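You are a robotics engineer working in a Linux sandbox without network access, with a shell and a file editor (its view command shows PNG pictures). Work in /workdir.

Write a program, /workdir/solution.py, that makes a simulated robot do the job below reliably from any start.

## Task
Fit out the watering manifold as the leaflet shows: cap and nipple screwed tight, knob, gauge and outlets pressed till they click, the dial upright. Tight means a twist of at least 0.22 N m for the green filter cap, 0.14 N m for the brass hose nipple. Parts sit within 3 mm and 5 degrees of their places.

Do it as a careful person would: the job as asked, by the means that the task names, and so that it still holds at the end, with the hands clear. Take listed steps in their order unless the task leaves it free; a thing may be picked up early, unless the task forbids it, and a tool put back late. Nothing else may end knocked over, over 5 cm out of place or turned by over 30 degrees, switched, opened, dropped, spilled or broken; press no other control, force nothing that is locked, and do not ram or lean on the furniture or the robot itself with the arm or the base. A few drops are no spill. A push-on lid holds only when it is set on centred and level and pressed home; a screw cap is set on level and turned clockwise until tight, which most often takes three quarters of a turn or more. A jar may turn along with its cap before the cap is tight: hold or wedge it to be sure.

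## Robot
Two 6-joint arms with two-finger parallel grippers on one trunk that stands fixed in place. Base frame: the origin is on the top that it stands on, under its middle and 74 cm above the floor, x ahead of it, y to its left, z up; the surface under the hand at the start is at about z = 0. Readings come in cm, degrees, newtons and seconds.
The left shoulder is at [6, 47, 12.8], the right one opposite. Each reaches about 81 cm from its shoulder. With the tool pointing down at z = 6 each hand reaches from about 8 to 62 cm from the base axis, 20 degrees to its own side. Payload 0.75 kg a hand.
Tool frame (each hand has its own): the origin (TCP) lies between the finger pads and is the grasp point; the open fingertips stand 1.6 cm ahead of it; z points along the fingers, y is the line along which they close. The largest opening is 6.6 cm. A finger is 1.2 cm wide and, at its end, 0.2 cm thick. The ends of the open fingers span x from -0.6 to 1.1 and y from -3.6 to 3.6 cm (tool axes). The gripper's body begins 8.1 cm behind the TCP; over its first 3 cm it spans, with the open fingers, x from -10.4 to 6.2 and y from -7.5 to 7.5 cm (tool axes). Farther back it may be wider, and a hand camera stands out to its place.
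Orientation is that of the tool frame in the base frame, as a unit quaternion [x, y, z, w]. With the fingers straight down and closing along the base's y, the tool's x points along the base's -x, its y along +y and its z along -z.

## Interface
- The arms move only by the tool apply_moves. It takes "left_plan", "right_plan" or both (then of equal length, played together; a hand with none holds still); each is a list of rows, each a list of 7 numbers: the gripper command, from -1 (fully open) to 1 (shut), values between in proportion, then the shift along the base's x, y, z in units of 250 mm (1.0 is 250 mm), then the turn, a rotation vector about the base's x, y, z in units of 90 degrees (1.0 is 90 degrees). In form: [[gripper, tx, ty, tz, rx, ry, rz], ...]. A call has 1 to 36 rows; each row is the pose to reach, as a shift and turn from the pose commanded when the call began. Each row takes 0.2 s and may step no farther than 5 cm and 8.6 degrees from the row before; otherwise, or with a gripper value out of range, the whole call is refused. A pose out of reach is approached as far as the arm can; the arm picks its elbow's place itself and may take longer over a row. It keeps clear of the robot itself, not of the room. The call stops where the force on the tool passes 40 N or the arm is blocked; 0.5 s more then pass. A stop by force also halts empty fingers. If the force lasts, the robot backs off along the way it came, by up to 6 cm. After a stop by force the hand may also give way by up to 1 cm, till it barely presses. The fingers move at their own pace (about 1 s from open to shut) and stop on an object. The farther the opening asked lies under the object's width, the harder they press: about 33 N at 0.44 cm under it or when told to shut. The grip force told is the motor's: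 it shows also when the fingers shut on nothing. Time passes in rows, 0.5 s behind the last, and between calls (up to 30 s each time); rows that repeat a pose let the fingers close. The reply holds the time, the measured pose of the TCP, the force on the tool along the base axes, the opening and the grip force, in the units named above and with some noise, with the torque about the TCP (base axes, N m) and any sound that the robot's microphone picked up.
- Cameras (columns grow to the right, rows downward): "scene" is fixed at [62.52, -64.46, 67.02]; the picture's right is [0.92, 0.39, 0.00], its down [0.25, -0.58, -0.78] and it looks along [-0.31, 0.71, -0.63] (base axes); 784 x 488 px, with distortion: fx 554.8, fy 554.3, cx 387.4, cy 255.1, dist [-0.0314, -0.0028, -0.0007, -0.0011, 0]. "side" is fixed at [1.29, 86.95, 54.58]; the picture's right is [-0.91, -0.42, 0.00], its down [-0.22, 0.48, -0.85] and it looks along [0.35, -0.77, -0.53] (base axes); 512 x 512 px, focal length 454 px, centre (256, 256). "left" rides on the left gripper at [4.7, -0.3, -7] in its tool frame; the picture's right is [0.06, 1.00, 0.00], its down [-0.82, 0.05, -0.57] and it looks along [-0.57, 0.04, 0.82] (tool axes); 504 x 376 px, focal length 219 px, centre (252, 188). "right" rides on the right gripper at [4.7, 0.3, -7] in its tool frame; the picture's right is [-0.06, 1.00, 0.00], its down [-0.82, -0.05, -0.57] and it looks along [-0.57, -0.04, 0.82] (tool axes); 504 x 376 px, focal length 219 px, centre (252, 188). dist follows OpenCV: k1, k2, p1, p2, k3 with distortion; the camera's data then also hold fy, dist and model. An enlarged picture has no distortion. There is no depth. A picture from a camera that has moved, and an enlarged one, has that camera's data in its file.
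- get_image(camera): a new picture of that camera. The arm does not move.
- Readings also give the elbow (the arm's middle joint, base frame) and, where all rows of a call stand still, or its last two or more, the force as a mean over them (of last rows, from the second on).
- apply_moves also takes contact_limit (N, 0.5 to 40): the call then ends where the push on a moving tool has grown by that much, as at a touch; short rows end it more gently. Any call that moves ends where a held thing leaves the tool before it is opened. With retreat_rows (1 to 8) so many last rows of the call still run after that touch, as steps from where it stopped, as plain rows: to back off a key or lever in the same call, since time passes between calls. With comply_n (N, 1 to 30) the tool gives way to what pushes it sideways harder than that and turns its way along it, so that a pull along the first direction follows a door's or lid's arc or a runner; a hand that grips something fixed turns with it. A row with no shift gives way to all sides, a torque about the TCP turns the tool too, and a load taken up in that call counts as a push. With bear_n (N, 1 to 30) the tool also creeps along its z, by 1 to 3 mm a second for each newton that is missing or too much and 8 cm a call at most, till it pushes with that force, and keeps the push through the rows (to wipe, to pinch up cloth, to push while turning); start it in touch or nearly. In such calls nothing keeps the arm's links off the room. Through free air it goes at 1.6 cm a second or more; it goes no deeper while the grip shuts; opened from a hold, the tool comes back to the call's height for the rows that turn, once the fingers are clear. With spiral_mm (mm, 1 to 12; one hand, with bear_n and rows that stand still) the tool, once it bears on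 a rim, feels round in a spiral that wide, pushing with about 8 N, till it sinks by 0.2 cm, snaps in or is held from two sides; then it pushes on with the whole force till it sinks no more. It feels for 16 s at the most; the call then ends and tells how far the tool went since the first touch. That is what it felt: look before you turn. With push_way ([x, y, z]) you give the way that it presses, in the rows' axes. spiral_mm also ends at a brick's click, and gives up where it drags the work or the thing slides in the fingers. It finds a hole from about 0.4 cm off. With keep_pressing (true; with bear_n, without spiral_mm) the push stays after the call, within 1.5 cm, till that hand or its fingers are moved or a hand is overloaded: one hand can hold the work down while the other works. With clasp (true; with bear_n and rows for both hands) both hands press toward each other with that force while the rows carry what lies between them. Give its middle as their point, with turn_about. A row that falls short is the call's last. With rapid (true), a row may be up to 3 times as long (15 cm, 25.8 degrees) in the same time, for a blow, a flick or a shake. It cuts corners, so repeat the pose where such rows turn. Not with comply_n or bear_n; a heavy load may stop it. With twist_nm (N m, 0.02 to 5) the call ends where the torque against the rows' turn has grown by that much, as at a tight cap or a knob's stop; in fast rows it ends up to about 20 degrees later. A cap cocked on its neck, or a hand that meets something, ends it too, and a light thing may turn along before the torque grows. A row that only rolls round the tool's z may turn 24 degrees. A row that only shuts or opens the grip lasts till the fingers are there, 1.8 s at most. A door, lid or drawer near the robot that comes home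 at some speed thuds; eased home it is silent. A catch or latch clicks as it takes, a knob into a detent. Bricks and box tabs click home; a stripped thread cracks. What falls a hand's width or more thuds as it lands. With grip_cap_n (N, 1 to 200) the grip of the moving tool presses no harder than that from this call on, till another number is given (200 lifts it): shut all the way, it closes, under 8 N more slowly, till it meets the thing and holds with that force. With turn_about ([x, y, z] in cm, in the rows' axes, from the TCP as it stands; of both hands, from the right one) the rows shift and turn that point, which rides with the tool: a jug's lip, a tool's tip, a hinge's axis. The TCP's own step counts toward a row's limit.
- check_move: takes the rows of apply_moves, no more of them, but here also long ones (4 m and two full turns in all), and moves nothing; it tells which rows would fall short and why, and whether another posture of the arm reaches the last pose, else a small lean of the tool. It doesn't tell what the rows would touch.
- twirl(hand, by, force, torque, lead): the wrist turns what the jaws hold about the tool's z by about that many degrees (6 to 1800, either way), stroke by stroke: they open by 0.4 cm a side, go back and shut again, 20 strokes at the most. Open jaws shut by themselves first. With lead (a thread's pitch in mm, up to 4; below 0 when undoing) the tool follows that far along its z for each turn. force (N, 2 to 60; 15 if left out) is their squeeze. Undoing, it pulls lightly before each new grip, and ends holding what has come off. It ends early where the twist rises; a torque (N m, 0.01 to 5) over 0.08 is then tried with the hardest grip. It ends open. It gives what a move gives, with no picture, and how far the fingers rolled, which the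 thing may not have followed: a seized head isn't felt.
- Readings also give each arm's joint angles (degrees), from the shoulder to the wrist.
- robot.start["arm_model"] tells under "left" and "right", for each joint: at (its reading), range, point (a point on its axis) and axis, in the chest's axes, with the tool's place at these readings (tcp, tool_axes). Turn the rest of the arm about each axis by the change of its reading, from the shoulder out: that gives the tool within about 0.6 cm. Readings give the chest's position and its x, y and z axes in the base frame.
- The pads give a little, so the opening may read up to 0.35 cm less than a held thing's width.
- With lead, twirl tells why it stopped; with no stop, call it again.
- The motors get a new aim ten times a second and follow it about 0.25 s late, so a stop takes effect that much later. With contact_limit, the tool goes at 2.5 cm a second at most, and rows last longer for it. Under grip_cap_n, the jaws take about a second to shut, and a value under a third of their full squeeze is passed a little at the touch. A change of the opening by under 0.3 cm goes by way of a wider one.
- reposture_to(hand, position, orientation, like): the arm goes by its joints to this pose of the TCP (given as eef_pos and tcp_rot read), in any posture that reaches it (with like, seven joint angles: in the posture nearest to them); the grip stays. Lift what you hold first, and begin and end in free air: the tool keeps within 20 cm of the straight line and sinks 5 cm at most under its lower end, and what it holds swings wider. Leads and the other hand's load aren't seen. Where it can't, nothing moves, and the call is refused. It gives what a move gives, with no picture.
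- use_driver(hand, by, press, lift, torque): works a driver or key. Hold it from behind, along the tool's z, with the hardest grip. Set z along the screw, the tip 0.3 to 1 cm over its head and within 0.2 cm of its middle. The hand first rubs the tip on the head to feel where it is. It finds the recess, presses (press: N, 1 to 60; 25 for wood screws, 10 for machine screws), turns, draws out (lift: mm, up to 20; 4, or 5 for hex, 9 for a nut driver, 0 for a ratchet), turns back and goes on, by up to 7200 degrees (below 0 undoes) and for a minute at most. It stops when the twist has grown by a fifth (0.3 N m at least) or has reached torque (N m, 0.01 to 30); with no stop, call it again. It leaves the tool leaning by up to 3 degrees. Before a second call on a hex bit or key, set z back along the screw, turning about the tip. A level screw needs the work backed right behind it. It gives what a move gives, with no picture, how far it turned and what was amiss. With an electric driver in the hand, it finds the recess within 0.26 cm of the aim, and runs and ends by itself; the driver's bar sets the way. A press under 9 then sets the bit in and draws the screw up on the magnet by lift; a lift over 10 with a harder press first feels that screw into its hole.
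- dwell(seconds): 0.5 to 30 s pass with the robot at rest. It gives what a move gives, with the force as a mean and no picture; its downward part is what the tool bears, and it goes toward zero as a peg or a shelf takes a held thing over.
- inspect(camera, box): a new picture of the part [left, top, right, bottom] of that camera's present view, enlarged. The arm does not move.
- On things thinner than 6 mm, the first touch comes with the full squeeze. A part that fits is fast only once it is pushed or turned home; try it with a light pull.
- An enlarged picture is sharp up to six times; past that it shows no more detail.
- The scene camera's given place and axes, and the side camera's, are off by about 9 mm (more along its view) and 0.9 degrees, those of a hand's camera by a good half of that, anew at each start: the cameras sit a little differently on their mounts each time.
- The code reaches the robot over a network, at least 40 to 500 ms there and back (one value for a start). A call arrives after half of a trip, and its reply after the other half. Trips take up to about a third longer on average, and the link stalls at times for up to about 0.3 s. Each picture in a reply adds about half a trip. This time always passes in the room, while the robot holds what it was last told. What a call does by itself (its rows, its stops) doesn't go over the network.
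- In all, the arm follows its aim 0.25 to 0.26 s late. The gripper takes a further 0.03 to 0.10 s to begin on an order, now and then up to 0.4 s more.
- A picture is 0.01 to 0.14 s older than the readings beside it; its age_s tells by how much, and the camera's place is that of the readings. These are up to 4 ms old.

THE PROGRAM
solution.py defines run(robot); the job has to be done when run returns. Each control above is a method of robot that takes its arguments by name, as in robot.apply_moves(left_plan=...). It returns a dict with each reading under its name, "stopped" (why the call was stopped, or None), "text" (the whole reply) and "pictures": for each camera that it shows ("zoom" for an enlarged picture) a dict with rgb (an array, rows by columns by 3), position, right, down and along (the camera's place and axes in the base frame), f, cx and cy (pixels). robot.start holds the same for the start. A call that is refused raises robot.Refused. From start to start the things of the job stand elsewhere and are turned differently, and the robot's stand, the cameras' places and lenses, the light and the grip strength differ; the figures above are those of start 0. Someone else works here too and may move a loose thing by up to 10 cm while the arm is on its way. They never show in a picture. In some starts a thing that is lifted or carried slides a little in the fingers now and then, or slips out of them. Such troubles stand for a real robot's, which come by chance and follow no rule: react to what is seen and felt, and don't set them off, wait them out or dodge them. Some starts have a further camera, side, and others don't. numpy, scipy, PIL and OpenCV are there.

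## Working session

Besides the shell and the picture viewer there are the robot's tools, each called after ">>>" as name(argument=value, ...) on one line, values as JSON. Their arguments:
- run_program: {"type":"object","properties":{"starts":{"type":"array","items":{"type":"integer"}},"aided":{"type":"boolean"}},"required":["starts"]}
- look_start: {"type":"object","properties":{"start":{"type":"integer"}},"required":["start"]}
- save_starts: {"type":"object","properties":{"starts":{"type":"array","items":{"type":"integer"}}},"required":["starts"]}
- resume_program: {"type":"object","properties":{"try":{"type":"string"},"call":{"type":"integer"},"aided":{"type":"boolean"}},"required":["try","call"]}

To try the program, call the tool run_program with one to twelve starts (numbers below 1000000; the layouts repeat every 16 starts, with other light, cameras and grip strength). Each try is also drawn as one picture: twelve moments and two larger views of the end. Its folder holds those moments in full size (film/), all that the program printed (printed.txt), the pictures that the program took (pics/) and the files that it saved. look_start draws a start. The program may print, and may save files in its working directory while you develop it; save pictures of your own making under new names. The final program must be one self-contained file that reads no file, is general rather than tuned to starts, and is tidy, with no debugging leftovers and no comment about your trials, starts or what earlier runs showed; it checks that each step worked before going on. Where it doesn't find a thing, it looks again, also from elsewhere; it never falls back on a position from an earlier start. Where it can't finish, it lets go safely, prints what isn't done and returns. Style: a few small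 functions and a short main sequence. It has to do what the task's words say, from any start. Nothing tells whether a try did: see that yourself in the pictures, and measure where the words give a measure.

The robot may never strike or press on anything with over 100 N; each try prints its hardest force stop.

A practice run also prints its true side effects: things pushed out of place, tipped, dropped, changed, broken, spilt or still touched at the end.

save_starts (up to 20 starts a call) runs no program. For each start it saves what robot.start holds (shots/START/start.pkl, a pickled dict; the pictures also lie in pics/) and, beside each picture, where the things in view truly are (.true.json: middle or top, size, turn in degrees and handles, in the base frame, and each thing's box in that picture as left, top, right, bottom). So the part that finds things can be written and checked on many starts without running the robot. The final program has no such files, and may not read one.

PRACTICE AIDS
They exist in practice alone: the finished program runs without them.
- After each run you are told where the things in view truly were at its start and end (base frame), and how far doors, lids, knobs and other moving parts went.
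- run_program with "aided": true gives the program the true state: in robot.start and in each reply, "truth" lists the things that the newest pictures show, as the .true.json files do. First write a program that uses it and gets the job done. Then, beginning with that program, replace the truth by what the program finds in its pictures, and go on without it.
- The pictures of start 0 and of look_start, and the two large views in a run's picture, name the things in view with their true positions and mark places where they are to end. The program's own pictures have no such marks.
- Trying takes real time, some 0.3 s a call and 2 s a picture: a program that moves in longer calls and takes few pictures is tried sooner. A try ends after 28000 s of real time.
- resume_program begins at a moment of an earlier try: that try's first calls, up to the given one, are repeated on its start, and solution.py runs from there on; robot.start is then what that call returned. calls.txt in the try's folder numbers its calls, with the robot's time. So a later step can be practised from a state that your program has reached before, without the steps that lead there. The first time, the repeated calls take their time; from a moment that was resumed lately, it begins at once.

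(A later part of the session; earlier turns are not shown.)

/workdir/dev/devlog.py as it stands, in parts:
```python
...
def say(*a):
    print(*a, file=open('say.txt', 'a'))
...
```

>>> run_program(starts=[0,2,5,7,10,13], aided=true)

```text
start 0: the program ran to its end; ended at 182 s after 90 calls; force stops 0; side effects: filter seal is still touched; picture: runs/019_start0/film.png
truly, at the start (base frame, cm): yellow filter screen middle [55.2, 41.6, 2.9], turned 117.0 degrees; orange seal ring middle [46.7, 6.3, 0.3], turned -47.0 degrees; green filter cap middle [49.6, 22.1, 2.0], turned -143.0 degrees; brass hose nipple middle [45.3, 30.2, 2.1], turned -180.0 degrees; black tap knob middle [25.1, 47.2, 1.7], turned -12.0 degrees; pressure gauge middle [22.3, 39.6, 2.0], turned 48.0 degrees; white blanking plug middle [24.5, 6.8, 1.5], turned 36.0 degrees; white blanking plug middle [49.8, -1.1, 1.5], turned -78.0 degrees; red dripper middle [33.2, 15.0, 2.9], turned -123.0 degrees; red dripper middle [29.1, -34.9, 2.1], turned -47.0 degrees; red dripper middle [17.1, -5.9, 2.1], turned -129.0 degrees; blue mister middle [37.2, -25.4, 4.2], turned -92.0 degrees; blue mister middle [42.6, -20.0, 4.2], turned -92.0 degrees; blue mister middle [42.4, -25.6, 4.2], turned -92.0 degrees; outlet block middle [34.7, -22.5, 0.9], turned -92.0 degrees; fitting block middle [41.5, 39.5, 0.9], turned -90.0 degrees
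truly, at the end (base frame, cm): yellow filter screen middle [55.2, 41.6, 2.9], turned 117.0 degrees; orange seal ring middle [37.0, 14.8, 11.8], turned -91.0 degrees; green filter cap middle [49.6, 22.1, 2.0], turned -143.0 degrees; brass hose nipple middle [45.3, 30.2, 2.1], turned -180.0 degrees; black tap knob middle [25.1, 47.2, 1.7], turned -12.0 degrees; pressure gauge middle [22.3, 39.6, 2.0], turned 48.0 degrees; white blanking plug middle [24.5, 6.8, 1.5], turned 36.0 degrees; white blanking plug middle [49.8, -1.1, 1.5], turned -78.0 degrees; red dripper middle [33.2, 15.0, 2.9], turned -123.0 degrees; red dripper middle [29.1, -34.9, 2.1], turned -47.0 degrees; red dripper middle [17.1, -5.9, 2.1], turned -129.0 degrees; blue mister middle [37.2, -25.4, 4.2], turned -92.0 degrees; blue mister middle [42.6, -20.0, 4.2], turned -92.0 degrees; blue mister middle [42.4, -25.6, 4.2], turned -92.0 degrees; eye nut middle [26.5, -48.5, 1.8], turned 0.0 degrees; dark slat middle [33.0, -45.5, 0.8], turned -92.0 degrees
Traceback (most recent call last):
  File "solution.py", line 1467, in run
    _run(robot)
    ~~~~^^^^^^^
  File "solution.py", line 1432, in run
    if not (step in FILTER_STEPS and step != undone[0]) and do_step(bench, step):
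                                                            ~~~~~~~^^^^^^^^^^^^^
  File "solution.py", line 1417, in do_step
    if attempt(bench, *step):
       ~~~~~~~^^^^^^^^^^^^^^
  File "solution.py", line 1384, in attempt
    seat_seen = insert(hold, carry(hold, seat_goals(part, seat), clear), mouth - place[2], clear)
                             ~~~~~^^^^^^^^^^^^^^^^^^^^^^^^^^^^^^^^^^^^^
  File "solution.py", line 1239, in carry
    if not hold.measure():
           ~~~~~~~~~~~~^^
  File "solution.py", line 1183, in measure
    say('   held %.2f %.2f' % (share, better), 'SLID' * slid, np.degrees(step_between(self.held, inv(picture.tool) @ frame)[:3]), step_between(self.held, inv(picture.tool) @ frame)[3:], 'w', self.arm.width, tr(part))  #dev
                                               ~~~~~~~^~~~~~
TypeError: can't multiply sequence by non-int of type 'numpy.bool'

calls 91 real 316 cpu 63

start 2: the program ran to its end; ended at 221 s after 87 calls; force stops 0; side effects: filter seal is still touched; picture: runs/019_start2/film.png
truly, at the start (base frame, cm): yellow filter screen middle [46.7, 23.5, 2.9], turned -52.0 degrees; orange seal ring middle [31.3, 54.3, 0.3], turned 131.0 degrees; green filter cap middle [21.2, 18.5, 2.0], turned 9.0 degrees; brass hose nipple middle [40.8, 30.4, 2.3], turned -29.0 degrees; black tap knob middle [58.8, 43.9, 1.7], turned -81.0 degrees; pressure gauge middle [44.9, 13.7, 2.0], turned 19.0 degrees; white blanking plug middle [24.6, -7.2, 1.5], turned 123.0 degrees; white blanking plug middle [22.4, -1.2, 1.5], turned -33.0 degrees; red dripper middle [47.5, -1.2, 2.1], turned 32.0 degrees; red dripper middle [14.2, -5.2, 2.1], turned 145.0 degrees; red dripper middle [24.0, -13.0, 2.1], turned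 -163.0 degrees; blue mister middle [41.0, -25.8, 4.2], turned -88.0 degrees; blue mister middle [46.0, -20.1, 4.2], turned -88.0 degrees; blue mister middle [46.2, -25.7, 4.2], turned -88.0 degrees; outlet block middle [38.3, -23.1, 0.9], turned -88.0 degrees; fitting block middle [39.2, 38.0, 0.9], turned -89.0 degrees
truly, at the end (base frame, cm): yellow filter screen middle [46.7, 23.5, 2.9], turned -52.0 degrees; orange seal ring middle [36.8, 16.2, 10.5], turned 58.0 degrees; green filter cap middle [21.2, 18.5, 2.0], turned 9.0 degrees; brass hose nipple middle [40.8, 30.4, 2.3], turned -29.0 degrees; black tap knob middle [58.8, 43.9, 1.7], turned -81.0 degrees; pressure gauge middle [44.9, 13.7, 2.0], turned 19.0 degrees; white blanking plug middle [24.6, -7.2, 1.5], turned 123.0 degrees; white blanking plug middle [22.4, -1.2, 1.5], turned -33.0 degrees; red dripper middle [47.5, -1.2, 2.1], turned 32.0 degrees; red dripper middle [14.2, -5.2, 2.1], turned 145.0 degrees; red dripper middle [24.0, -13.0, 2.1], turned -163.0 degrees; blue mister middle [41.0, -25.8, 4.2], turned -88.0 degrees; blue mister middle [46.0, -20.1, 4.2], turned -88.0 degrees; blue mister middle [46.2, -25.7, 4.2], turned -88.0 degrees; fitting block middle [39.2, 38.0, 0.9], turned -89.0 degrees; eye nut middle [26.5, -48.5, 1.8], turned 0.0 degrees
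Traceback (most recent call last):
  File "solution.py", line 1467, in run
    _run(robot)
    ~~~~^^^^^^^
  File "solution.py", line 1432, in run
    if not (step in FILTER_STEPS and step != undone[0]) and do_step(bench, step):
                                                            ~~~~~~~^^^^^^^^^^^^^
  File "solution.py", line 1417, in do_step
    if attempt(bench, *step):
       ~~~~~~~^^^^^^^^^^^^^^
  File "solution.py", line 1384, in attempt
    seat_seen = insert(hold, carry(hold, seat_goals(part, seat), clear), mouth - place[2], clear)
                             ~~~~~^^^^^^^^^^^^^^^^^^^^^^^^^^^^^^^^^^^^^
  File "solution.py", line 1239, in carry
    if not hold.measure():
           ~~~~~~~~~~~~^^
  File "solution.py", line 1183, in measure
    say('   held %.2f %.2f' % (share, better), 'SLID' * slid, np.degrees(step_between(self.held, inv(picture.tool) @ frame)[:3]), step_between(self.held, inv(picture.tool) @ frame)[3:], 'w', self.arm.width, tr(part))  #dev
                                               ~~~~~~~^~~~~~
TypeError: can't multiply sequence by non-int of type 'numpy.bool'

calls 88 real 375 cpu 95

start 5: the program ran to its end; ended at 169 s after 87 calls; force stops 0; side effects: filter seal is still touched; picture: runs/019_start5/film.png
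truly, at the start (base frame, cm): yellow filter screen middle [45.9, 17.3, 2.9], turned -140.0 degrees; orange seal ring middle [23.8, 22.4, 0.3], turned 10.0 degrees; green filter cap middle [47.9, 41.2, 2.8], turned -163.0 degrees; brass hose nipple middle [53.9, 46.7, 2.1], turned -97.0 degrees; black tap knob middle [17.6, 34.0, 1.7], turned -16.0 degrees; pressure gauge middle [21.3, 10.5, 2.0], turned -75.0 degrees; white blanking plug middle [24.0, 2.3, 1.5], turned -98.0 degrees; white blanking plug middle [50.9, -1.3, 1.5], turned -38.0 degrees; red dripper middle [23.0, -1.9, 2.1], turned 25.0 degrees; red dripper middle [36.2, -8.6, 2.1], turned -147.0 degrees; red dripper middle [50.9, -25.5, 2.1], turned -146.0 degrees; blue mister middle [40.1, -18.8, 4.2], turned -90.0 degrees; blue mister middle [45.3, -13.2, 4.2], turned -90.0 degrees; blue mister middle [45.3, -18.8, 4.2], turned -90.0 degrees; outlet block middle [37.5, -16.0, 0.9], turned -90.0 degrees; fitting block middle [38.1, 48.3, 0.9], turned -76.0 degrees
truly, at the end (base frame, cm): yellow filter screen middle [45.9, 17.3, 2.9], turned -140.0 degrees; orange seal ring middle [36.7, 20.0, 11.2], turned 9.0 degrees; green filter cap middle [47.9, 41.2, 2.8], turned -163.0 degrees; brass hose nipple middle [53.9, 46.7, 2.1], turned -97.0 degrees; black tap knob middle [17.6, 34.0, 1.7], turned -16.0 degrees; pressure gauge middle [21.3, 10.5, 2.0], turned -75.0 degrees; white blanking plug middle [24.0, 2.3, 1.5], turned -98.0 degrees; white blanking plug middle [50.9, -1.3, 1.5], turned -38.0 degrees; red dripper middle [23.0, -1.9, 2.1], turned 25.0 degrees; red dripper middle [36.2, -8.6, 2.1], turned -147.0 degrees; red dripper middle [50.9, -25.5, 2.1], turned -146.0 degrees; blue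 mister middle [40.1, -18.8, 4.2], turned -90.0 degrees; blue mister middle [45.3, -13.2, 4.2], turned -90.0 degrees; blue mister middle [45.3, -18.8, 4.2], turned -90.0 degrees; eye nut middle [26.5, -43.5, 1.8], turned 0.0 degrees; slat basket floor middle [36.5, -60.0, 4.9], turned -90.0 degrees
Traceback (most recent call last):
  File "solution.py", line 1467, in run
    _run(robot)
    ~~~~^^^^^^^
  File "solution.py", line 1432, in run
    if not (step in FILTER_STEPS and step != undone[0]) and do_step(bench, step):
                                                            ~~~~~~~^^^^^^^^^^^^^
  File "solution.py", line 1417, in do_step
    if attempt(bench, *step):
       ~~~~~~~^^^^^^^^^^^^^^
  File "solution.py", line 1384, in attempt
    seat_seen = insert(hold, carry(hold, seat_goals(part, seat), clear), mouth - place[2], clear)
                             ~~~~~^^^^^^^^^^^^^^^^^^^^^^^^^^^^^^^^^^^^^
  File "solution.py", line 1239, in carry
    if not hold.measure():
           ~~~~~~~~~~~~^^
  File "solution.py", line 1183, in measure
    say('   held %.2f %.2f' % (share, better), 'SLID' * slid, np.degrees(step_between(self.held, inv(picture.tool) @ frame)[:3]), step_between(self.held, inv(picture.tool) @ frame)[3:], 'w', self.arm.width, tr(part))  #dev
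                                               ~~~~~~~^~~~~~
TypeError: can't multiply sequence by non-int of type 'numpy.bool'

calls 88 real 299 cpu 62

start 7: the program ran to its end; ended at 185 s after 88 calls; force stops 0; side effects: filter seal is still touched; picture: runs/019_start7/film.png
truly, at the start (base frame, cm): yellow filter screen middle [44.2, 8.8, 2.9], turned 31.0 degrees; orange seal ring middle [15.5, 35.4, 0.3], turned -59.0 degrees; green filter cap middle [19.1, 16.1, 2.0], turned 9.0 degrees; brass hose nipple middle [50.3, -5.1, 2.1], turned 140.0 degrees; black tap knob middle [41.0, 19.2, 1.7], turned -109.0 degrees; pressure gauge middle [47.9, 34.8, 2.0], turned 157.0 degrees; white blanking plug middle [27.3, -7.2, 1.5], turned 98.0 degrees; white blanking plug middle [22.0, -19.6, 1.5], turned -156.0 degrees; red dripper middle [8.5, -25.7, 2.1], turned -128.0 degrees; red dripper middle [34.4, 0.7, 2.9], turned -88.0 degrees; red dripper middle [25.2, 2.0, 2.1], turned -158.0 degrees; blue mister middle [37.6, -38.2, 4.2], turned -95.0 degrees; blue mister middle [43.2, -33.0, 4.2], turned -95.0 degrees; blue mister middle [42.8, -38.6, 4.2], turned -95.0 degrees; outlet block middle [35.2, -35.2, 0.9], turned -95.0 degrees; fitting block middle [40.1, 32.8, 0.9], turned -70.0 degrees
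truly, at the end (base frame, cm): yellow filter screen middle [44.2, 8.8, 2.9], turned 31.0 degrees; orange seal ring middle [36.6, 5.2, 10.1], turned -15.0 degrees; green filter cap middle [19.1, 16.1, 2.0], turned 9.0 degrees; brass hose nipple middle [50.3, -5.1, 2.1], turned 140.0 degrees; black tap knob middle [41.0, 19.2, 1.7], turned -109.0 degrees; pressure gauge middle [47.9, 34.8, 2.0], turned 157.0 degrees; white blanking plug middle [27.3, -7.2, 1.5], turned 98.0 degrees; white blanking plug middle [22.0, -19.6, 1.5], turned -156.0 degrees; red dripper middle [8.5, -25.7, 2.1], turned -128.0 degrees; red dripper middle [34.4, 0.7, 2.9], turned -88.0 degrees; red dripper middle [25.2, 2.0, 2.1], turned -158.0 degrees; blue mister middle [37.6, -38.2, 4.2], turned -95.0 degrees; blue mister middle [43.2, -33.0, 4.2], turned -95.0 degrees; blue mister middle [42.8, -38.6, 4.2], turned -95.0 degrees; eye nut middle [26.5, -51.5, 1.8], turned 0.0 degrees; dark slat middle [33.0, -55.5, 0.8], turned -92.0 degrees
Traceback (most recent call last):
  File "solution.py", line 1467, in run
    _run(robot)
    ~~~~^^^^^^^
  File "solution.py", line 1432, in run
    if not (step in FILTER_STEPS and step != undone[0]) and do_step(bench, step):
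                                                            ~~~~~~~^^^^^^^^^^^^^
  File "solution.py", line 1417, in do_step
    if attempt(bench, *step):
       ~~~~~~~^^^^^^^^^^^^^^
  File "solution.py", line 1384, in attempt
    seat_seen = insert(hold, carry(hold, seat_goals(part, seat), clear), mouth - place[2], clear)
                             ~~~~~^^^^^^^^^^^^^^^^^^^^^^^^^^^^^^^^^^^^^
  File "solution.py", line 1239, in carry
    if not hold.measure():
           ~~~~~~~~~~~~^^
  File "solution.py", line 1183, in measure
    say('   held %.2f %.2f' % (share, better), 'SLID' * slid, np.degrees(step_between(self.held, inv(picture.tool) @ frame)[:3]), step_between(self.held, inv(picture.tool) @ frame)[3:], 'w', self.arm.width, tr(part))  #dev
                                               ~~~~~~~^~~~~~
TypeError: can't multiply sequence by non-int of type 'numpy.bool'

calls 89 real 297 cpu 62

start 10: the program ran to its end; ended at 171 s after 87 calls; force stops 0; side effects: filter seal is still touched; picture: runs/019_start10/film.png
truly, at the start (base frame, cm): yellow filter screen middle [7.4, 34.3, 2.9], turned 67.0 degrees; orange seal ring middle [30.6, 25.8, 0.3], turned -29.0 degrees; green filter cap middle [21.4, 4.5, 2.0], turned -167.0 degrees; brass hose nipple middle [58.9, 31.2, 1.3], turned 16.0 degrees; black tap knob middle [16.3, 15.1, 1.7], turned -164.0 degrees; pressure gauge middle [34.9, 12.2, 2.8], turned -116.0 degrees; white blanking plug middle [20.3, -19.0, 1.5], turned -121.0 degrees; white blanking plug middle [10.9, -29.4, 1.5], turned -27.0 degrees; red dripper middle [31.1, -18.1, 2.9], turned 30.0 degrees; red dripper middle [51.9, -34.6, 2.1], turned 172.0 degrees; red dripper middle [32.0, -49.8, 2.1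], turned 153.0 degrees; blue mister middle [36.9, -35.9, 4.2], turned -83.0 degrees; blue mister middle [41.4, -29.7, 4.2], turned -83.0 degrees; blue mister middle [42.0, -35.3, 4.2], turned -83.0 degrees; outlet block middle [34.0, -33.4, 0.9], turned -83.0 degrees; manifold leaflet middle [58.1, -5.0, 13.3], turned -91.0 degrees
truly, at the end (base frame, cm): yellow filter screen middle [7.4, 34.3, 2.9], turned 67.0 degrees; orange seal ring middle [31.9, -0.1, 10.7], turned -28.0 degrees; green filter cap middle [21.4, 4.5, 2.0], turned -167.0 degrees; brass hose nipple middle [58.9, 31.2, 1.3], turned 16.0 degrees; black tap knob middle [16.3, 15.1, 1.7], turned -164.0 degrees; pressure gauge middle [34.9, 12.2, 2.8], turned -116.0 degrees; white blanking plug middle [20.3, -19.0, 1.5], turned -121.0 degrees; white blanking plug middle [10.9, -29.4, 1.5], turned -27.0 degrees; red dripper middle [31.1, -18.1, 2.9], turned 30.0 degrees; red dripper middle [51.9, -34.6, 2.1], turned 172.0 degrees; red dripper middle [32.0, -49.8, 2.1], turned 153.0 degrees; blue mister middle [36.9, -35.9, 4.2], turned -83.0 degrees; blue mister middle [41.4, -29.7, 4.2], turned -83.0 degrees; blue mister middle [42.0, -35.3, 4.2], turned -83.0 degrees; manifold leaflet middle [58.1, -5.0, 13.3], turned -91.0 degrees; eye nut middle [21.5, -56.5, 1.8], turned 0.0 degrees
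Traceback (most recent call last):
  File "solution.py", line 1467, in run
    _run(robot)
    ~~~~^^^^^^^
  File "solution.py", line 1432, in run
    if not (step in FILTER_STEPS and step != undone[0]) and do_step(bench, step):
                                                            ~~~~~~~^^^^^^^^^^^^^
  File "solution.py", line 1417, in do_step
    if attempt(bench, *step):
       ~~~~~~~^^^^^^^^^^^^^^
  File "solution.py", line 1384, in attempt
    seat_seen = insert(hold, carry(hold, seat_goals(part, seat), clear), mouth - place[2], clear)
                             ~~~~~^^^^^^^^^^^^^^^^^^^^^^^^^^^^^^^^^^^^^
  File "solution.py", line 1239, in carry
    if not hold.measure():
           ~~~~~~~~~~~~^^
  File "solution.py", line 1183, in measure
    say('   held %.2f %.2f' % (share, better), 'SLID' * slid, np.degrees(step_between(self.held, inv(picture.tool) @ frame)[:3]), step_between(self.held, inv(picture.tool) @ frame)[3:], 'w', self.arm.width, tr(part))  #dev
                                               ~~~~~~~^~~~~~
TypeError: can't multiply sequence by non-int of type 'numpy.bool'

calls 88 real 303 cpu 63

start 13: the program ran to its end; ended at 175 s after 89 calls; force stops 0; side effects: filter seal is still touched; picture: runs/019_start13/film.png
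truly, at the start (base frame, cm): yellow filter screen middle [22.3, 16.0, 2.9], turned 13.0 degrees; orange seal ring middle [22.1, 0.4, 0.3], turned 35.0 degrees; green filter cap middle [45.8, 14.1, 2.4], turned -99.0 degrees; brass hose nipple middle [28.6, 12.2, 2.1], turned -86.0 degrees; black tap knob middle [46.5, 26.0, 1.7], turned -17.0 degrees; pressure gauge middle [18.8, 37.7, 2.0], turned 19.0 degrees; white blanking plug middle [48.0, -31.5, 1.5], turned 40.0 degrees; white blanking plug middle [34.6, -36.0, 1.5], turned -157.0 degrees; red dripper middle [31.5, -2.0, 2.9], turned 156.0 degrees; red dripper middle [16.9, 7.1, 2.1], turned -132.0 degrees; red dripper middle [22.5, -9.3, 2.1], turned -4.0 degrees; blue mister middle [42.4, -22.6, 4.2], turned -86.0 degrees; blue mister middle [47.2, -16.7, 4.2], turned -86.0 degrees; blue mister middle [47.6, -22.3, 4.2], turned -86.0 degrees; outlet block middle [39.6, -20.0, 0.9], turned -86.0 degrees; manifold leaflet middle [62.5, 10.1, 13.3], turned -92.0 degrees
truly, at the end (base frame, cm): yellow filter screen middle [22.3, 16.0, 2.9], turned 13.0 degrees; orange seal ring middle [36.7, 15.0, 11.5], turned 34.0 degrees; green filter cap middle [45.8, 14.1, 2.4], turned -99.0 degrees; brass hose nipple middle [28.6, 12.2, 2.1], turned -86.0 degrees; black tap knob middle [46.5, 26.0, 1.7], turned -17.0 degrees; pressure gauge middle [18.8, 37.7, 2.0], turned 19.0 degrees; white blanking plug middle [48.0, -31.5, 1.5], turned 40.0 degrees; white blanking plug middle [34.6, -36.0, 1.5], turned -157.0 degrees; red dripper middle [31.5, -2.0, 2.9], turned 156.0 degrees; red dripper middle [16.9, 7.1, 2.1], turned -132.0 degrees; red dripper middle [22.5, -9.3, 2.1], turned -4.0 degrees; blue mister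 middle [42.4, -22.6, 4.2], turned -86.0 degrees; blue mister middle [47.2, -16.7, 4.2], turned -86.0 degrees; blue mister middle [47.6, -22.3, 4.2], turned -86.0 degrees; eye nut middle [26.5, -48.5, 1.8], turned 0.0 degrees; manifold leaflet middle [62.5, 10.1, 13.3], turned -92.0 degrees
Traceback (most recent call last):
  File "solution.py", line 1467, in run
    _run(robot)
    ~~~~^^^^^^^
  File "solution.py", line 1432, in run
    if not (step in FILTER_STEPS and step != undone[0]) and do_step(bench, step):
                                                            ~~~~~~~^^^^^^^^^^^^^
  File "solution.py", line 1417, in do_step
    if attempt(bench, *step):
       ~~~~~~~^^^^^^^^^^^^^^
  File "solution.py", line 1384, in attempt
    seat_seen = insert(hold, carry(hold, seat_goals(part, seat), clear), mouth - place[2], clear)
                             ~~~~~^^^^^^^^^^^^^^^^^^^^^^^^^^^^^^^^^^^^^
  File "solution.py", line 1239, in carry
    if not hold.measure():
           ~~~~~~~~~~~~^^
  File "solution.py", line 1183, in measure
    say('   held %.2f %.2f' % (share, better), 'SLID' * slid, np.degrees(step_between(self.held, inv(picture.tool) @ frame)[:3]), step_between(self.held, inv(picture.tool) @ frame)[3:], 'w', self.arm.width, tr(part))  #dev
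                                               ~~~~~~~^~~~~~
TypeError: can't multiply sequence by non-int of type 'numpy.bool'

calls 90 real 301 cpu 63
```

```bash
cd /workdir/dev; sed -i "s/'SLID' \* slid/'SLID' * int(slid)/" src/j_work.py
cat >> devlog.py <<'EOF'
def _safe(f):
    try: f()
    except Exception as e: say('LOGFAIL', repr(e))
EOF
cat > build.sh <<'EOF'
#!/bin/bash
# usage: build.sh [extra files...]  -> /workdir/solution.py with logging ; build.sh final -> clean
cd /workdir/dev
cat src/*.py | grep -v '#dev$' > lib.py
if [ "$1" == final ]; then cp lib.py ../solution.py; else cat src/*.py "$@" | sed -E 's/^( *)(say\(.*\))  #dev$/\1_safe(lambda: \2)/' | cat - devlog.py > ../solution.py; fi
python3 -m py_compile ../solution.py lib.py && wc -l ../solution.py
EOF
./build.sh; python3 -m pyflakes lib.py 2>&1 | head; for s in 0 2 7; do grep -v found ../runs/019_start$s/say.txt; cat ../runs/019_start$s/printed.txt | head -2; done
```

```text
1475 ../solution.py
python3.13: No module named pyflakes
left 0.77/1.9 0.72/1.0 0.75/1.9 0.71/2.2 0.78/1.3 0.74/3.0 2
right 0.73/0.9 0.69/2.3 0.74/0.6 0.68/1.3 0.69/2.2 0.69/1.8 4

== ring call 35 t 65.2
leaflets [(array([55.04, 16.12]), 0.35), (array([ 55.31, -65.86]), 0.67)]
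 study ring left share 0.76 [46.69  6.38 -0.16] axis [-0.01  0.02  1.  ] T[46.7, 6.3] tilt 0 yaw -47.0 z[0.0, 0.5]
 pick left [45.  0.] share 0.90 [-0.1  -0.05 -0.17] call 81 t 165.3
  at [ 0.09 -0.1  -0.15]
  width 4.56 T[46.7, 6.3] tilt 0 yaw -46.0 z[0.0, 0.5]
Traceback (most recent call last):
  File "solution.py", line 1467, in run
left 0.71/2.6 0.63/2.9 0.67/1.6 0.66/1.8 0.76/1.1 0.74/3.2 2
right 0.69/2.0 0.62/1.2 0.70/2.1 0.66/1.7 0.69/2.5 0.67/2.9 4

== ring call 35 t 69.6
leaflets [(array([53.52, 11.63]), 0.32), (array([ 55.31, -65.75]), 0.47)]
 study ring left share 0.68 [30.88 54.37  0.08] axis [-0.03  0.01  1.  ] T[31.3, 54.3] tilt 0 yaw 131.0 z[0.0, 0.5]
 pick left [75.  0.] share 0.77 [ 0.08 -0.05  0.14] call 81 t 207.6
  at [ 0.02  0.09 -0.29]
  width 4.56 T[31.3, 54.2] tilt 2 yaw 133.0 z[0.0, 0.8]
Traceback (most recent call last):
  File "solution.py", line 1467, in run
left 0.75/2.4 0.67/1.9 0.73/1.7 0.70/1.9 0.77/1.3 0.77/4.0 2
right 0.75/2.5 0.69/1.4 0.80/1.8 0.73/1.9 0.72/1.5 0.71/2.6 4

== ring call 35 t 65.6
leaflets [(array([55.23, -0.39]), 0.33), (array([ 53.95, -75.95]), 0.45)]
 study ring left share 0.73 [15.62 35.03 -0.04] axis [0.02 0.   1.  ] T[15.5, 35.4] tilt 0 yaw -59.0 z[0.0, 0.5]
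 pick left [315.   0.] share 0.83 [-0.   -0.1  -0.05] call 81 t 171.8
  at [ 0.18  0.11 -0.17]
  width 4.67 T[15.6, 35.5] tilt 2 yaw -59.0 z[0.0, 0.7]
Traceback (most recent call last):
  File "solution.py", line 1467, in run
```

>>> run_program(starts=[13,2], aided=true)

```text
start 13: the program ran to its end; ended at 3134 s after 1298 calls; force stops 10, the hardest at 64 N; side effects: none; picture: runs/020_start13/film.png
truly, at the start (base frame, cm): yellow filter screen middle [22.3, 16.0, 2.9], turned 13.0 degrees; orange seal ring middle [22.1, 0.4, 0.3], turned 35.0 degrees; green filter cap middle [45.8, 14.1, 2.4], turned -99.0 degrees; brass hose nipple middle [28.6, 12.2, 2.1], turned -86.0 degrees; black tap knob middle [46.5, 26.0, 1.7], turned -17.0 degrees; pressure gauge middle [18.8, 37.7, 2.0], turned 19.0 degrees; white blanking plug middle [48.0, -31.5, 1.5], turned 40.0 degrees; white blanking plug middle [34.6, -36.0, 1.5], turned -157.0 degrees; red dripper middle [31.5, -2.0, 2.9], turned 156.0 degrees; red dripper middle [16.9, 7.1, 2.1], turned -132.0 degrees; red dripper middle [22.5, -9.3, 2.1], turned -4.0 degrees; blue mister middle [42.4, -22.6, 4.2], turned -86.0 degrees; blue mister middle [47.2, -16.7, 4.2], turned -86.0 degrees; blue mister middle [47.6, -22.3, 4.2], turned -86.0 degrees; outlet block middle [39.6, -20.0, 0.9], turned -86.0 degrees; manifold leaflet middle [62.5, 10.1, 13.3], turned -92.0 degrees
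truly, at the end (base frame, cm): yellow filter screen middle [36.4, 15.4, 5.9], turned 12.0 degrees; orange seal ring middle [36.4, 15.5, 5.5], turned 32.0 degrees; green filter cap middle [36.5, 15.4, 7.7], turned -45.0 degrees; brass hose nipple middle [36.5, 26.2, 6.7], turned -78.0 degrees; black tap knob middle [36.5, 21.2, 5.9], turned -61.0 degrees; pressure gauge middle [36.5, 9.4, 6.2], turned -90.0 degrees; white blanking plug middle [33.5, -3.6, 5.7], turned 43.0 degrees; white blanking plug middle [39.5, 0.6, 5.7], turned -111.0 degrees; red dripper middle [31.5, -2.0, 2.9], turned 156.0 degrees; red dripper middle [16.9, 7.1, 2.1], turned -132.0 degrees; red dripper middle [22.5, -9.3, 2.1], turned -4.0 degrees; blue mister middle [39.5, 4.8, 7.8], turned -41.0 degrees; blue mister middle [39.5, -3.6, 7.8], turned -86.0 degrees; blue mister middle [39.5, -7.8, 7.8], turned -27.0 degrees; eye nut middle [26.5, -48.5, 1.8], turned 0.0 degrees; dark slat middle [33.0, -45.5, 0.8], turned -92.0 degrees
ound
cap: the cap had been moved
nipple: the nipple did not get tight
nipple: the nipple was not where it had been seen
nipple: the nipple had been moved
nipple: the left arm was stopped: stopped in row 4 (left hand): the force on the tool passed its limit at 46 N (the readings are from after the stop); the commanded pose is now the measured one
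nipple: the nipple had been moved
nipple: the left arm was stopped: stopped in row 4 (left hand): the force on the tool passed its limit at 64 N (the readings are from after the stop); the commanded pose is now the measured one
nipple: no way was found to take a nipple
nipple: the left arm was stopped: stopped in row 4 (left hand): the force on the tool passed its limit at 63 N (the readings are from after the stop); the commanded pose is now the measured one
nipple: the left arm was stopped: stopped in row 4 (left hand): the force on the tool passed its limit at 46 N (the readings are from after the stop); the commanded pose is now the measured one
nipple: the nipple was not where it had been seen
gauge: the gauge sat too badly in the fingers
dripper: no way was found to take a dripper
dripper: no way was found to take a dripper
dripper: no way was found to take a dripper
dripper: no way was found to take a dripper
dripper: no way was found to take a dripper
dripper: no way was found to take a dripper
dripper: no way was found to take a dripper
dripper: no way was found to take a dripper
dripper: no way was found to take a dripper
dripper: no way was found to take a dripper
dripper: no way was found to take a dripper
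dripper: no way was found to take a dripper
dripper: no way was found to take a dripper
dripper: no way was found to take a dripper
dripper: no way was found to take a dripper
dripper: no way was found to take a dripper
dripper: no way was found to take a dripper
dripper: no way was found to take a dripper
dripper: no way was found to take a dripper
dripper: no way was found to take a dripper
dripper: no way was found to take a dripper
dripper: no way was found to take a dripper
dripper: no way was found to take a dripper
dripper: no way was found to take a dripper
dripper: no way was found to take a dripper
dripper: no way was found to take a dripper
dripper: no way was found to take a dripper
dripper: no way was found to take a dripper
dripper: no way was found to take a dripper
dripper: no way was found to take a dripper
Not done: cap, nipple, dripper, dripper, dripper
calls 1299 real 4448 cpu 953

start 2: the program ran to its end; ended at 3573 s after 1410 calls; force stops 0; side effects: none; picture: runs/020_start2/film.png
truly, at the start (base frame, cm): yellow filter screen middle [46.7, 23.5, 2.9], turned -52.0 degrees; orange seal ring middle [31.3, 54.3, 0.3], turned 131.0 degrees; green filter cap middle [21.2, 18.5, 2.0], turned 9.0 degrees; brass hose nipple middle [40.8, 30.4, 2.3], turned -29.0 degrees; black tap knob middle [58.8, 43.9, 1.7], turned -81.0 degrees; pressure gauge middle [44.9, 13.7, 2.0], turned 19.0 degrees; white blanking plug middle [24.6, -7.2, 1.5], turned 123.0 degrees; white blanking plug middle [22.4, -1.2, 1.5], turned -33.0 degrees; red dripper middle [47.5, -1.2, 2.1], turned 32.0 degrees; red dripper middle [14.2, -5.2, 2.1], turned 145.0 degrees; red dripper middle [24.0, -13.0, 2.1], turned -163.0 degrees; blue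 mister middle [41.0, -25.8, 4.2], turned -88.0 degrees; blue mister middle [46.0, -20.1, 4.2], turned -88.0 degrees; blue mister middle [46.2, -25.7, 4.2], turned -88.0 degrees; outlet block middle [38.3, -23.1, 0.9], turned -88.0 degrees; fitting block middle [39.2, 38.0, 0.9], turned -89.0 degrees
truly, at the end (base frame, cm): yellow filter screen middle [36.5, 15.4, 5.9], turned -56.0 degrees; orange seal ring middle [36.5, 15.4, 5.5], turned 59.0 degrees; green filter cap middle [36.5, 15.4, 7.7], turned 0.0 degrees; brass hose nipple middle [40.8, 30.4, 2.3], turned -29.0 degrees; black tap knob middle [36.5, 21.2, 5.9], turned -156.0 degrees; pressure gauge middle [16.0, 7.4, 1.5], turned 148.0 degrees; white blanking plug middle [39.5, 0.6, 5.7], turned 139.0 degrees; white blanking plug middle [33.5, -3.6, 5.7], turned -33.0 degrees; red dripper middle [33.5, 4.8, 6.3], turned 8.0 degrees; red dripper middle [33.5, -7.8, 6.3], turned -155.0 degrees; red dripper middle [33.5, 0.6, 6.3], turned -99.0 degrees; blue mister middle [39.5, 4.8, 7.8], turned -43.0 degrees; blue mister middle [39.5, -3.6, 7.8], turned -89.0 degrees; blue mister middle [19.7, 0.5, 0.8], turned 7.0 degrees; eye nut middle [26.5, -48.5, 1.8], turned 0.0 degrees; dark slat middle [33.0, -45.5, 0.8], turned -92.0 degrees
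nipple: no way was found to take a nipple
nipple: no way was found to take a nipple
nipple: no way was found to take a nipple
nipple: no way was found to take a nipple
nipple: no way was found to take a nipple
nipple: no way was found to take a nipple
nipple: no way was found to take a nipple
nipple: no way was found to take a nipple
nipple: no way was found to take a nipple
nipple: no way was found to take a nipple
gauge: the gauge is not on its seat
gauge: the dial could not be read
gauge: the gauge was not where it had been seen
gauge: the gauge was not where it had been seen
gauge: the gauge was not where it had been seen
gauge: the gauge was not where it had been seen
gauge: the gauge was not where it had been seen
gauge: the gauge was not where it had been seen
gauge: the gauge was not where it had been seen
gauge: the gauge was not where it had been seen
dripper: the dripper is not on its seat
dripper: the dripper is not on its seat
dripper: the dripper is not on its seat
dripper: the dripper is not on its seat
dripper: the dripper is not on its seat
dripper: the dripper is not on its seat
dripper: the dripper is not on its seat
mister: the manifold was not where it had been
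mister: the manifold was not where it had been
mister: the manifold was not where it had been
mister: the manifold was not where it had been
mister: the manifold was not where it had been
mister: the manifold was not where it had been
mister: the manifold was not where it had been
mister: the mister was not where it had been seen
mister: the mister was not where it had been seen
mister: the mister was not where it had been seen
Not done: nipple, gauge, mister
calls 1411 real 5090 cpu 1107
```

```bash
cd /workdir; grep -v '  found' runs/020_start13/say.txt | cut -c1-170 | sed -n 1,135p
```

```text
left 0.73/1.2 0.68/1.6 0.72/1.6 0.71/2.0 0.75/1.1 0.74/3.4 2
right 0.74/0.6 0.69/1.7 0.73/1.9 0.71/1.3 0.71/2.1 0.69/3.0 4

== ring call 35 t 61.2
leaflets [(array([52.63, 10.92]), 0.43), (array([ 55.63, -65.41]), 0.49)]
 study ring left share 0.84 [21.91  0.39 -0.13] axis [ 0.01 -0.    1.  ] T[22.1, 0.4] tilt 0 yaw 35.0 z[0.0, 0.5]
 pick left [0. 0.] share 0.86 [-0.09  0.01 -0.12] call 81 t 154.2
  at [ 0.09 -0.01 -0.15]
  width 4.55 T[22.1, 0.6] tilt 1 yaw 32.0 z[0.0, 0.6]
   held 0.88 0.85  [-0.55 -0.68  0.07] [ 0.01  0.01 -0.04] w 4.55 T[36.8, 14.9] tilt 1 yaw 33.0 z[11.3, 11.9]
   held 0.84 0.80  [-0.34  0.03  0.05] [-0.   -0.   -0.01] w 4.55 T[36.3, 15.4] tilt 0 yaw 33.0 z[9.1, 9.6]
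   manifold 0.74 [-0.08 -0.07  0.02]
  miss [0.22 0.45 0.29] [ 0.15  0.03 -1.57]
   held 0.83 0.83  [ 0.11  0.28 -0.03] [ 0.01 -0.   -0.03] w 4.55 T[36.4, 15.4] tilt 0 yaw 33.0 z[7.5, 8.1]
   manifold 0.73 [-0.1  -0.07  0.03]
  miss [ 0.26 -0.67  0.07] [-0.01  0.04 -0.01]
  in 0.09 0 T[36.4, 15.5] tilt 0 yaw 33.0 z[5.4, 5.9]
   manifold 0.68 [-0.09 -0.09  0.06]
  seated? share 0.72 [-0.03  0.07 -0.13] T[36.4, 15.5] tilt 0 yaw 32.0 z[5.2, 5.7]

== screen call 101 t 178.8
 study screen left share 0.80 [21.94 16.04 -0.23] axis [-0.01 -0.    1.  ] T[22.3, 16.0] tilt 0 yaw 13.0 z[0.0, 5.8]
 pick left [0. 0.] share 0.83 [-0.12  0.   -0.19] call 108 t 194.1
  at [ 0.06  0.02 -0.01]
  width 2.24 T[22.3, 16.2] tilt 0 yaw 13.0 z[0.0, 5.8]
   held 0.87 0.88  [ 0.3   0.37 -0.06] [-0.07 -0.01  0.07] w 2.24 T[36.3, 15.0] tilt 1 yaw 14.0 z[10.7, 16.5]
   held 0.87 0.86  [0.1  0.   0.07] [ 0.   -0.01 -0.  ] w 2.24 T[36.8, 15.4] tilt 1 yaw 14.0 z[9.0, 14.9]
   manifold 0.71 [-0.06 -0.04 -0.01]
  miss [0.69 0.29 0.19] [-0.45  0.13 -1.45]
   held 0.89 0.90  [ 0.11  0.07 -0.03] [ 0.01 -0.01 -0.01] w 2.24 T[36.4, 15.4] tilt 0 yaw 14.0 z[7.6, 13.4]
   manifold 0.72 [-0.06 -0.07  0.03]
  miss [ 0.08 -0.32  0.04] [0.01 0.01 0.05]
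  bear4 1.08 0 T[36.4, 15.5] tilt 0 yaw 14.0 z[4.3, 10.1]
  in 1.08 0 T[36.4, 15.5] tilt 0 yaw 14.0 z[4.3, 10.1]
   manifold 0.72 [-0.07 -0.06  0.05]
  seated? share 0.85 [-0.01 -0.01 -0.17] T[36.4, 15.4] tilt 0 yaw 12.0 z[3.0, 8.8]

== cap call 127 t 217.7
 study cap left share 0.75 [43.45 14.75  2.32] axis [ 0.99 -0.13 -0.  ] T[45.8, 14.1] tilt 90 yaw -99.0 z[-0.9, 5.6]
 plan direct inf relay 6.9 4
 pick left [-7.62 10.  ] share 0.76 [-0.12  0.03  0.05] call 134 t 261.0
  at [0.11 0.1  0.02]
  width 4.23 T[45.7, 14.3] tilt 85 yaw -93.0 z[-0.9, 5.8]
TROUBLE the left arm did not arrive call 140
   held 0.88 0.88 SLID [-0.52 -5.24 -2.33] [ 0.16 -0.11  0.04] w 4.23 T[22.3, -0.4] tilt 85 yaw -10.0 z[3.8, 10.4]
   held 0.84 0.85  [-0.06 -0.11  0.07] [ 0.    0.01 -0.01] w 4.23 T[21.8, -0.4] tilt 89 yaw -15.0 z[1.8, 8.2]
 set down [21.3  -2.61  2.3 ] [0.26 0.97 0.  ]

== cap call 152 t 291.0
 study cap left share 0.68 [20.77 -2.62  2.24] axis [0.27 0.96 0.  ] T[21.5, -0.6] tilt 90 yaw -16.0 z[-0.3, 5.0]
 plan direct inf relay 6.4 21
 pick left [ 74.49 -25.  ] share 0.71 [-0.03 -0.1  -0.01] call 159 t 334.2
  at [ 0.12  0.04 -0.03]
  width 4.33 T[21.8, -0.7] tilt 90 yaw -15.0 z[-0.4, 5.1]
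   held 0.87 0.87 SLID [ 2.14  0.58 -0.01] [ 0.05 -0.04  0.09] w 4.33 T[22.4, -0.7] tilt 22 yaw -52.0 z[5.4, 11.1]
   held 0.82 0.82 SLID [ 2.07 -0.06  1.02] [-0.    0.01  0.  ] w 4.33 T[22.1, -0.1] tilt 20 yaw -51.0 z[3.9, 9.5]
   held 0.84 0.84 SLID [ 0.88 -0.04  0.4 ] [-0.  0.  0.] w 4.33 T[22.1, -0.1] tilt 20 yaw -51.0 z[3.8, 9.4]
TROUBLE the cap sat too badly in the fingers call 169
   held 0.82 0.82 SLID [ 2.16 -0.08  1.06] [-0.    0.    0.01] w 4.33 T[22.1, -0.2] tilt 19 yaw -51.0 z[4.4, 10.0]
   held 0.85 0.85 SLID [0.23 0.1  0.06] [ 0.01 -0.01 -0.01] w 4.33 T[22.1, -0.1] tilt 20 yaw -51.0 z[4.0, 9.5]
   held 0.86 0.86 SLID [ 0.98 -0.02  0.51] [-0.  0. -0.] w 4.33 T[22.0, -0.1] tilt 20 yaw -51.0 z[3.9, 9.5]
   STOP stopped in row 14 (left hand): the force on the tool changed by as much as was asked; the commanded pose now lies on the row's line, as far along as the tool got 

== cap call 181 t 368.8
 study cap left share 0.67 [21.48 -0.6  -0.27] axis [0.01 0.01 1.  ] T[21.7, -0.6] tilt 0 yaw -41.0 z[0.0, 4.0]
 pick left [0. 0.] share 0.81 [-0.12 -0.01 -0.15] call 228 t 480.3
  at [ 0.03 -0.02  0.02]
  width 4.58 T[21.7, -0.5] tilt 0 yaw -41.0 z[0.0, 4.0]
   held 0.79 0.82  [ 0.26 -0.29  0.01] [-0.01 -0.02 -0.03] w 4.58 T[36.8, 14.9] tilt 1 yaw -40.0 z[12.7, 16.8]
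   held 0.78 0.83  [ 0.1  -0.09  0.07] [-0.01 -0.01  0.02] w 4.58 T[36.5, 15.6] tilt 0 yaw -40.0 z[10.7, 14.7]
   manifold 0.73 [-0.06 -0.07  0.02]
  miss [0.63 0.37 0.13] [ 0.02 -0.07 -1.29]
   held 0.77 0.81  [-0.07  0.23 -0.05] [ 0.01 -0.    0.03] w 4.58 T[36.4, 15.4] tilt 0 yaw -40.0 z[9.3, 13.4]
   manifold 0.73 [-0.08 -0.08  0.02]
  miss [-0.07 -0.08 -0.12] [ 0.05 -0.    0.12]
  bear4 0.44 0 T[36.5, 15.4] tilt 0 yaw -39.0 z[6.3, 10.3]
  in 0.44 0 T[36.5, 15.4] tilt 0 yaw -39.0 z[6.3, 10.3]
  twirl 561.0 5 [] [36.18 15.34  9.4 ] T[36.5, 15.4] tilt 0 yaw 122.0 z[6.0, 10.0]
  twirl 252.0 4 [] [36.32 15.39  9.54] T[36.5, 15.4] tilt 0 yaw -130.0 z[5.8, 9.8]
  twirl 292.0 5 [] [36.53 14.61 10.17] T[36.5, 15.4] tilt 0 yaw -45.0 z[5.7, 9.7]
  twirl 7.0 1 ['stopped: the grip shut on nothing'] [36.96 14.11 11.36] T[36.5, 15.4] tilt 0 yaw -45.0 z[5.7, 9.7]
  twirl 0.0 0 ['stopped: the jaws are shut, and hold nothing'] [36.96 14.11 11.36] T[36.5, 15.4] tilt 0 yaw -45.0 z[5.7, 9.7]
  twirl 0.0 0 ['stopped: the jaws are shut, and hold nothing'] [36.97 14.12 11.36] T[36.5, 15.4] tilt 0 yaw -45.0 z[5.7, 9.7]
  twirl 0.0 0 ['stopped: the jaws are shut, and hold nothing'] [36.97 14.12 11.36] T[36.5, 15.4] tilt 0 yaw -45.0 z[5.7, 9.7]
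  twirl 0.0 0 ['stopped: the jaws are shut, and hold nothing'] [36.97 14.13 11.36] T[36.5, 15.4] tilt 0 yaw -45.0 z[5.7, 9.7]
TROUBLE the cap did not get tight call 251

== cap call 253 t 782.9
 study cap left share 0.84 [35.89 15.62  4.98] axis [-0.09 -0.03 -1.  ] T[36.5, 15.4] tilt 0 yaw -45.0 z[5.7, 9.7]
 plan direct inf relay inf 0
TROUBLE no way was found to take a cap call 297

== cap call 299 t 892.9
 study cap left share 0.77 [34.84 16.69  2.41] axis [ 0.77 -0.64 -0.02] T[36.5, 15.4] tilt 0 yaw -45.0 z[5.7, 9.7]
 plan direct inf relay inf 0
TROUBLE no way was found to take a cap call 303

== cap call 305 t 937.9
 study cap left share 0.65 [36.38 16.09  0.88] axis [-0.09 -0.15  0.98] T[36.5, 15.4] tilt 0 yaw -45.0 z[5.7, 9.7]
 plan direct inf relay 4.4 27
 pick left [45. 10.] share 0.00 [ 0.27  0.23 -0.08] call 312 t 984.9
TROUBLE the cap had been moved call 312

== cap call 314 t 987.9
 study cap left share 0.83 [36.1  15.75  0.55] axis [-0.01 -0.08  1.  ] T[36.5, 15.4] tilt 0 yaw -45.0 z[5.7, 9.7]
 pick left [315.   0.] share 1.00 [ 0.01  0.02 -0.  ] call 321 t 1032.9
  at [-0.05  0.09 -0.08]
  width 4.8 T[36.5, 15.4] tilt 0 yaw -45.0 z[5.7, 9.7]
   STOP stopped in row 5 (left hand): the force on the tool passed its limit at 63 N (the readings are from after the stop); the commanded pose is now the measured one ca
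TROUBLE the left arm was stopped: stopped in row 5 (left hand): the force on the tool passed its limit at 63 N (the readings are from after the stop); the commanded pose 
   STOP stopped in row 4 (left hand): the force on the tool passed its limit at 47 N (the readings are from after the stop); the commanded pose is now the measured one ca
   STOP stopped in row 3 (left hand): the force on the tool changed by as much as was asked; the commanded pose now lies on the row's line, as far along as the tool got c

== cap call 333 t 1050.5
TROUBLE no cap was found call 372

== cap call 374 t 1116.0
TROUBLE no cap was found call 413

== cap call 415 t 1182.3
 study cap left share 0.82 [36.09 15.28  1.15] axis [0.   0.08 1.  ] T[36.5, 15.4] tilt 0 yaw -45.0 z[5.7, 9.7]
 pick left [300.   0.] share 0.00 [0. 0. 0.] call 462 t 1267.6
TROUBLE the cap had been moved call 462

== nipple call 464 t 1270.3
 study nipple left share 0.70 [28.26 12.26 -0.12] axis [0.   0.01 1.  ] T[28.6, 12.2] tilt 0 yaw -86.0 z[0.0, 4.2]
 pick left [0. 0.] share 0.76 [-0.14  0.05  0.03] call 471 t 1285.8
  at [ 0.01  0.08 -0.03]
  width 2.72 T[28.6, 12.4] tilt 0 yaw -87.0 z[0.0, 4.2]
   held 0.78 0.60  [ 0.11 -0.03  0.07] [-0.02  0.01  0.02] w 2.72 T[36.9, 25.8] tilt 2 yaw -86.0 z[10.1, 14.4]
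   held 0.79 0.78  [ 0.05 -0.01  0.06] [ 0.01 -0.01 -0.02] w 2.72 T[36.6, 26.3] tilt 0 yaw -87.0 z[7.3, 11.5]
   manifold 0.64 [-0.07 -0.03  0.03]
  miss [0.35 0.28 0.48] [-0.11 -0.02 -1.07]
   held 0.78 0.64  [ 0.06  0.01 -0.06] [ 0. -0. -0.] w 2.72 T[36.5, 26.2] tilt 0 yaw -86.0 z[6.2, 10.4]
   manifold 0.63 [-0.07 -0.05  0.03]
```

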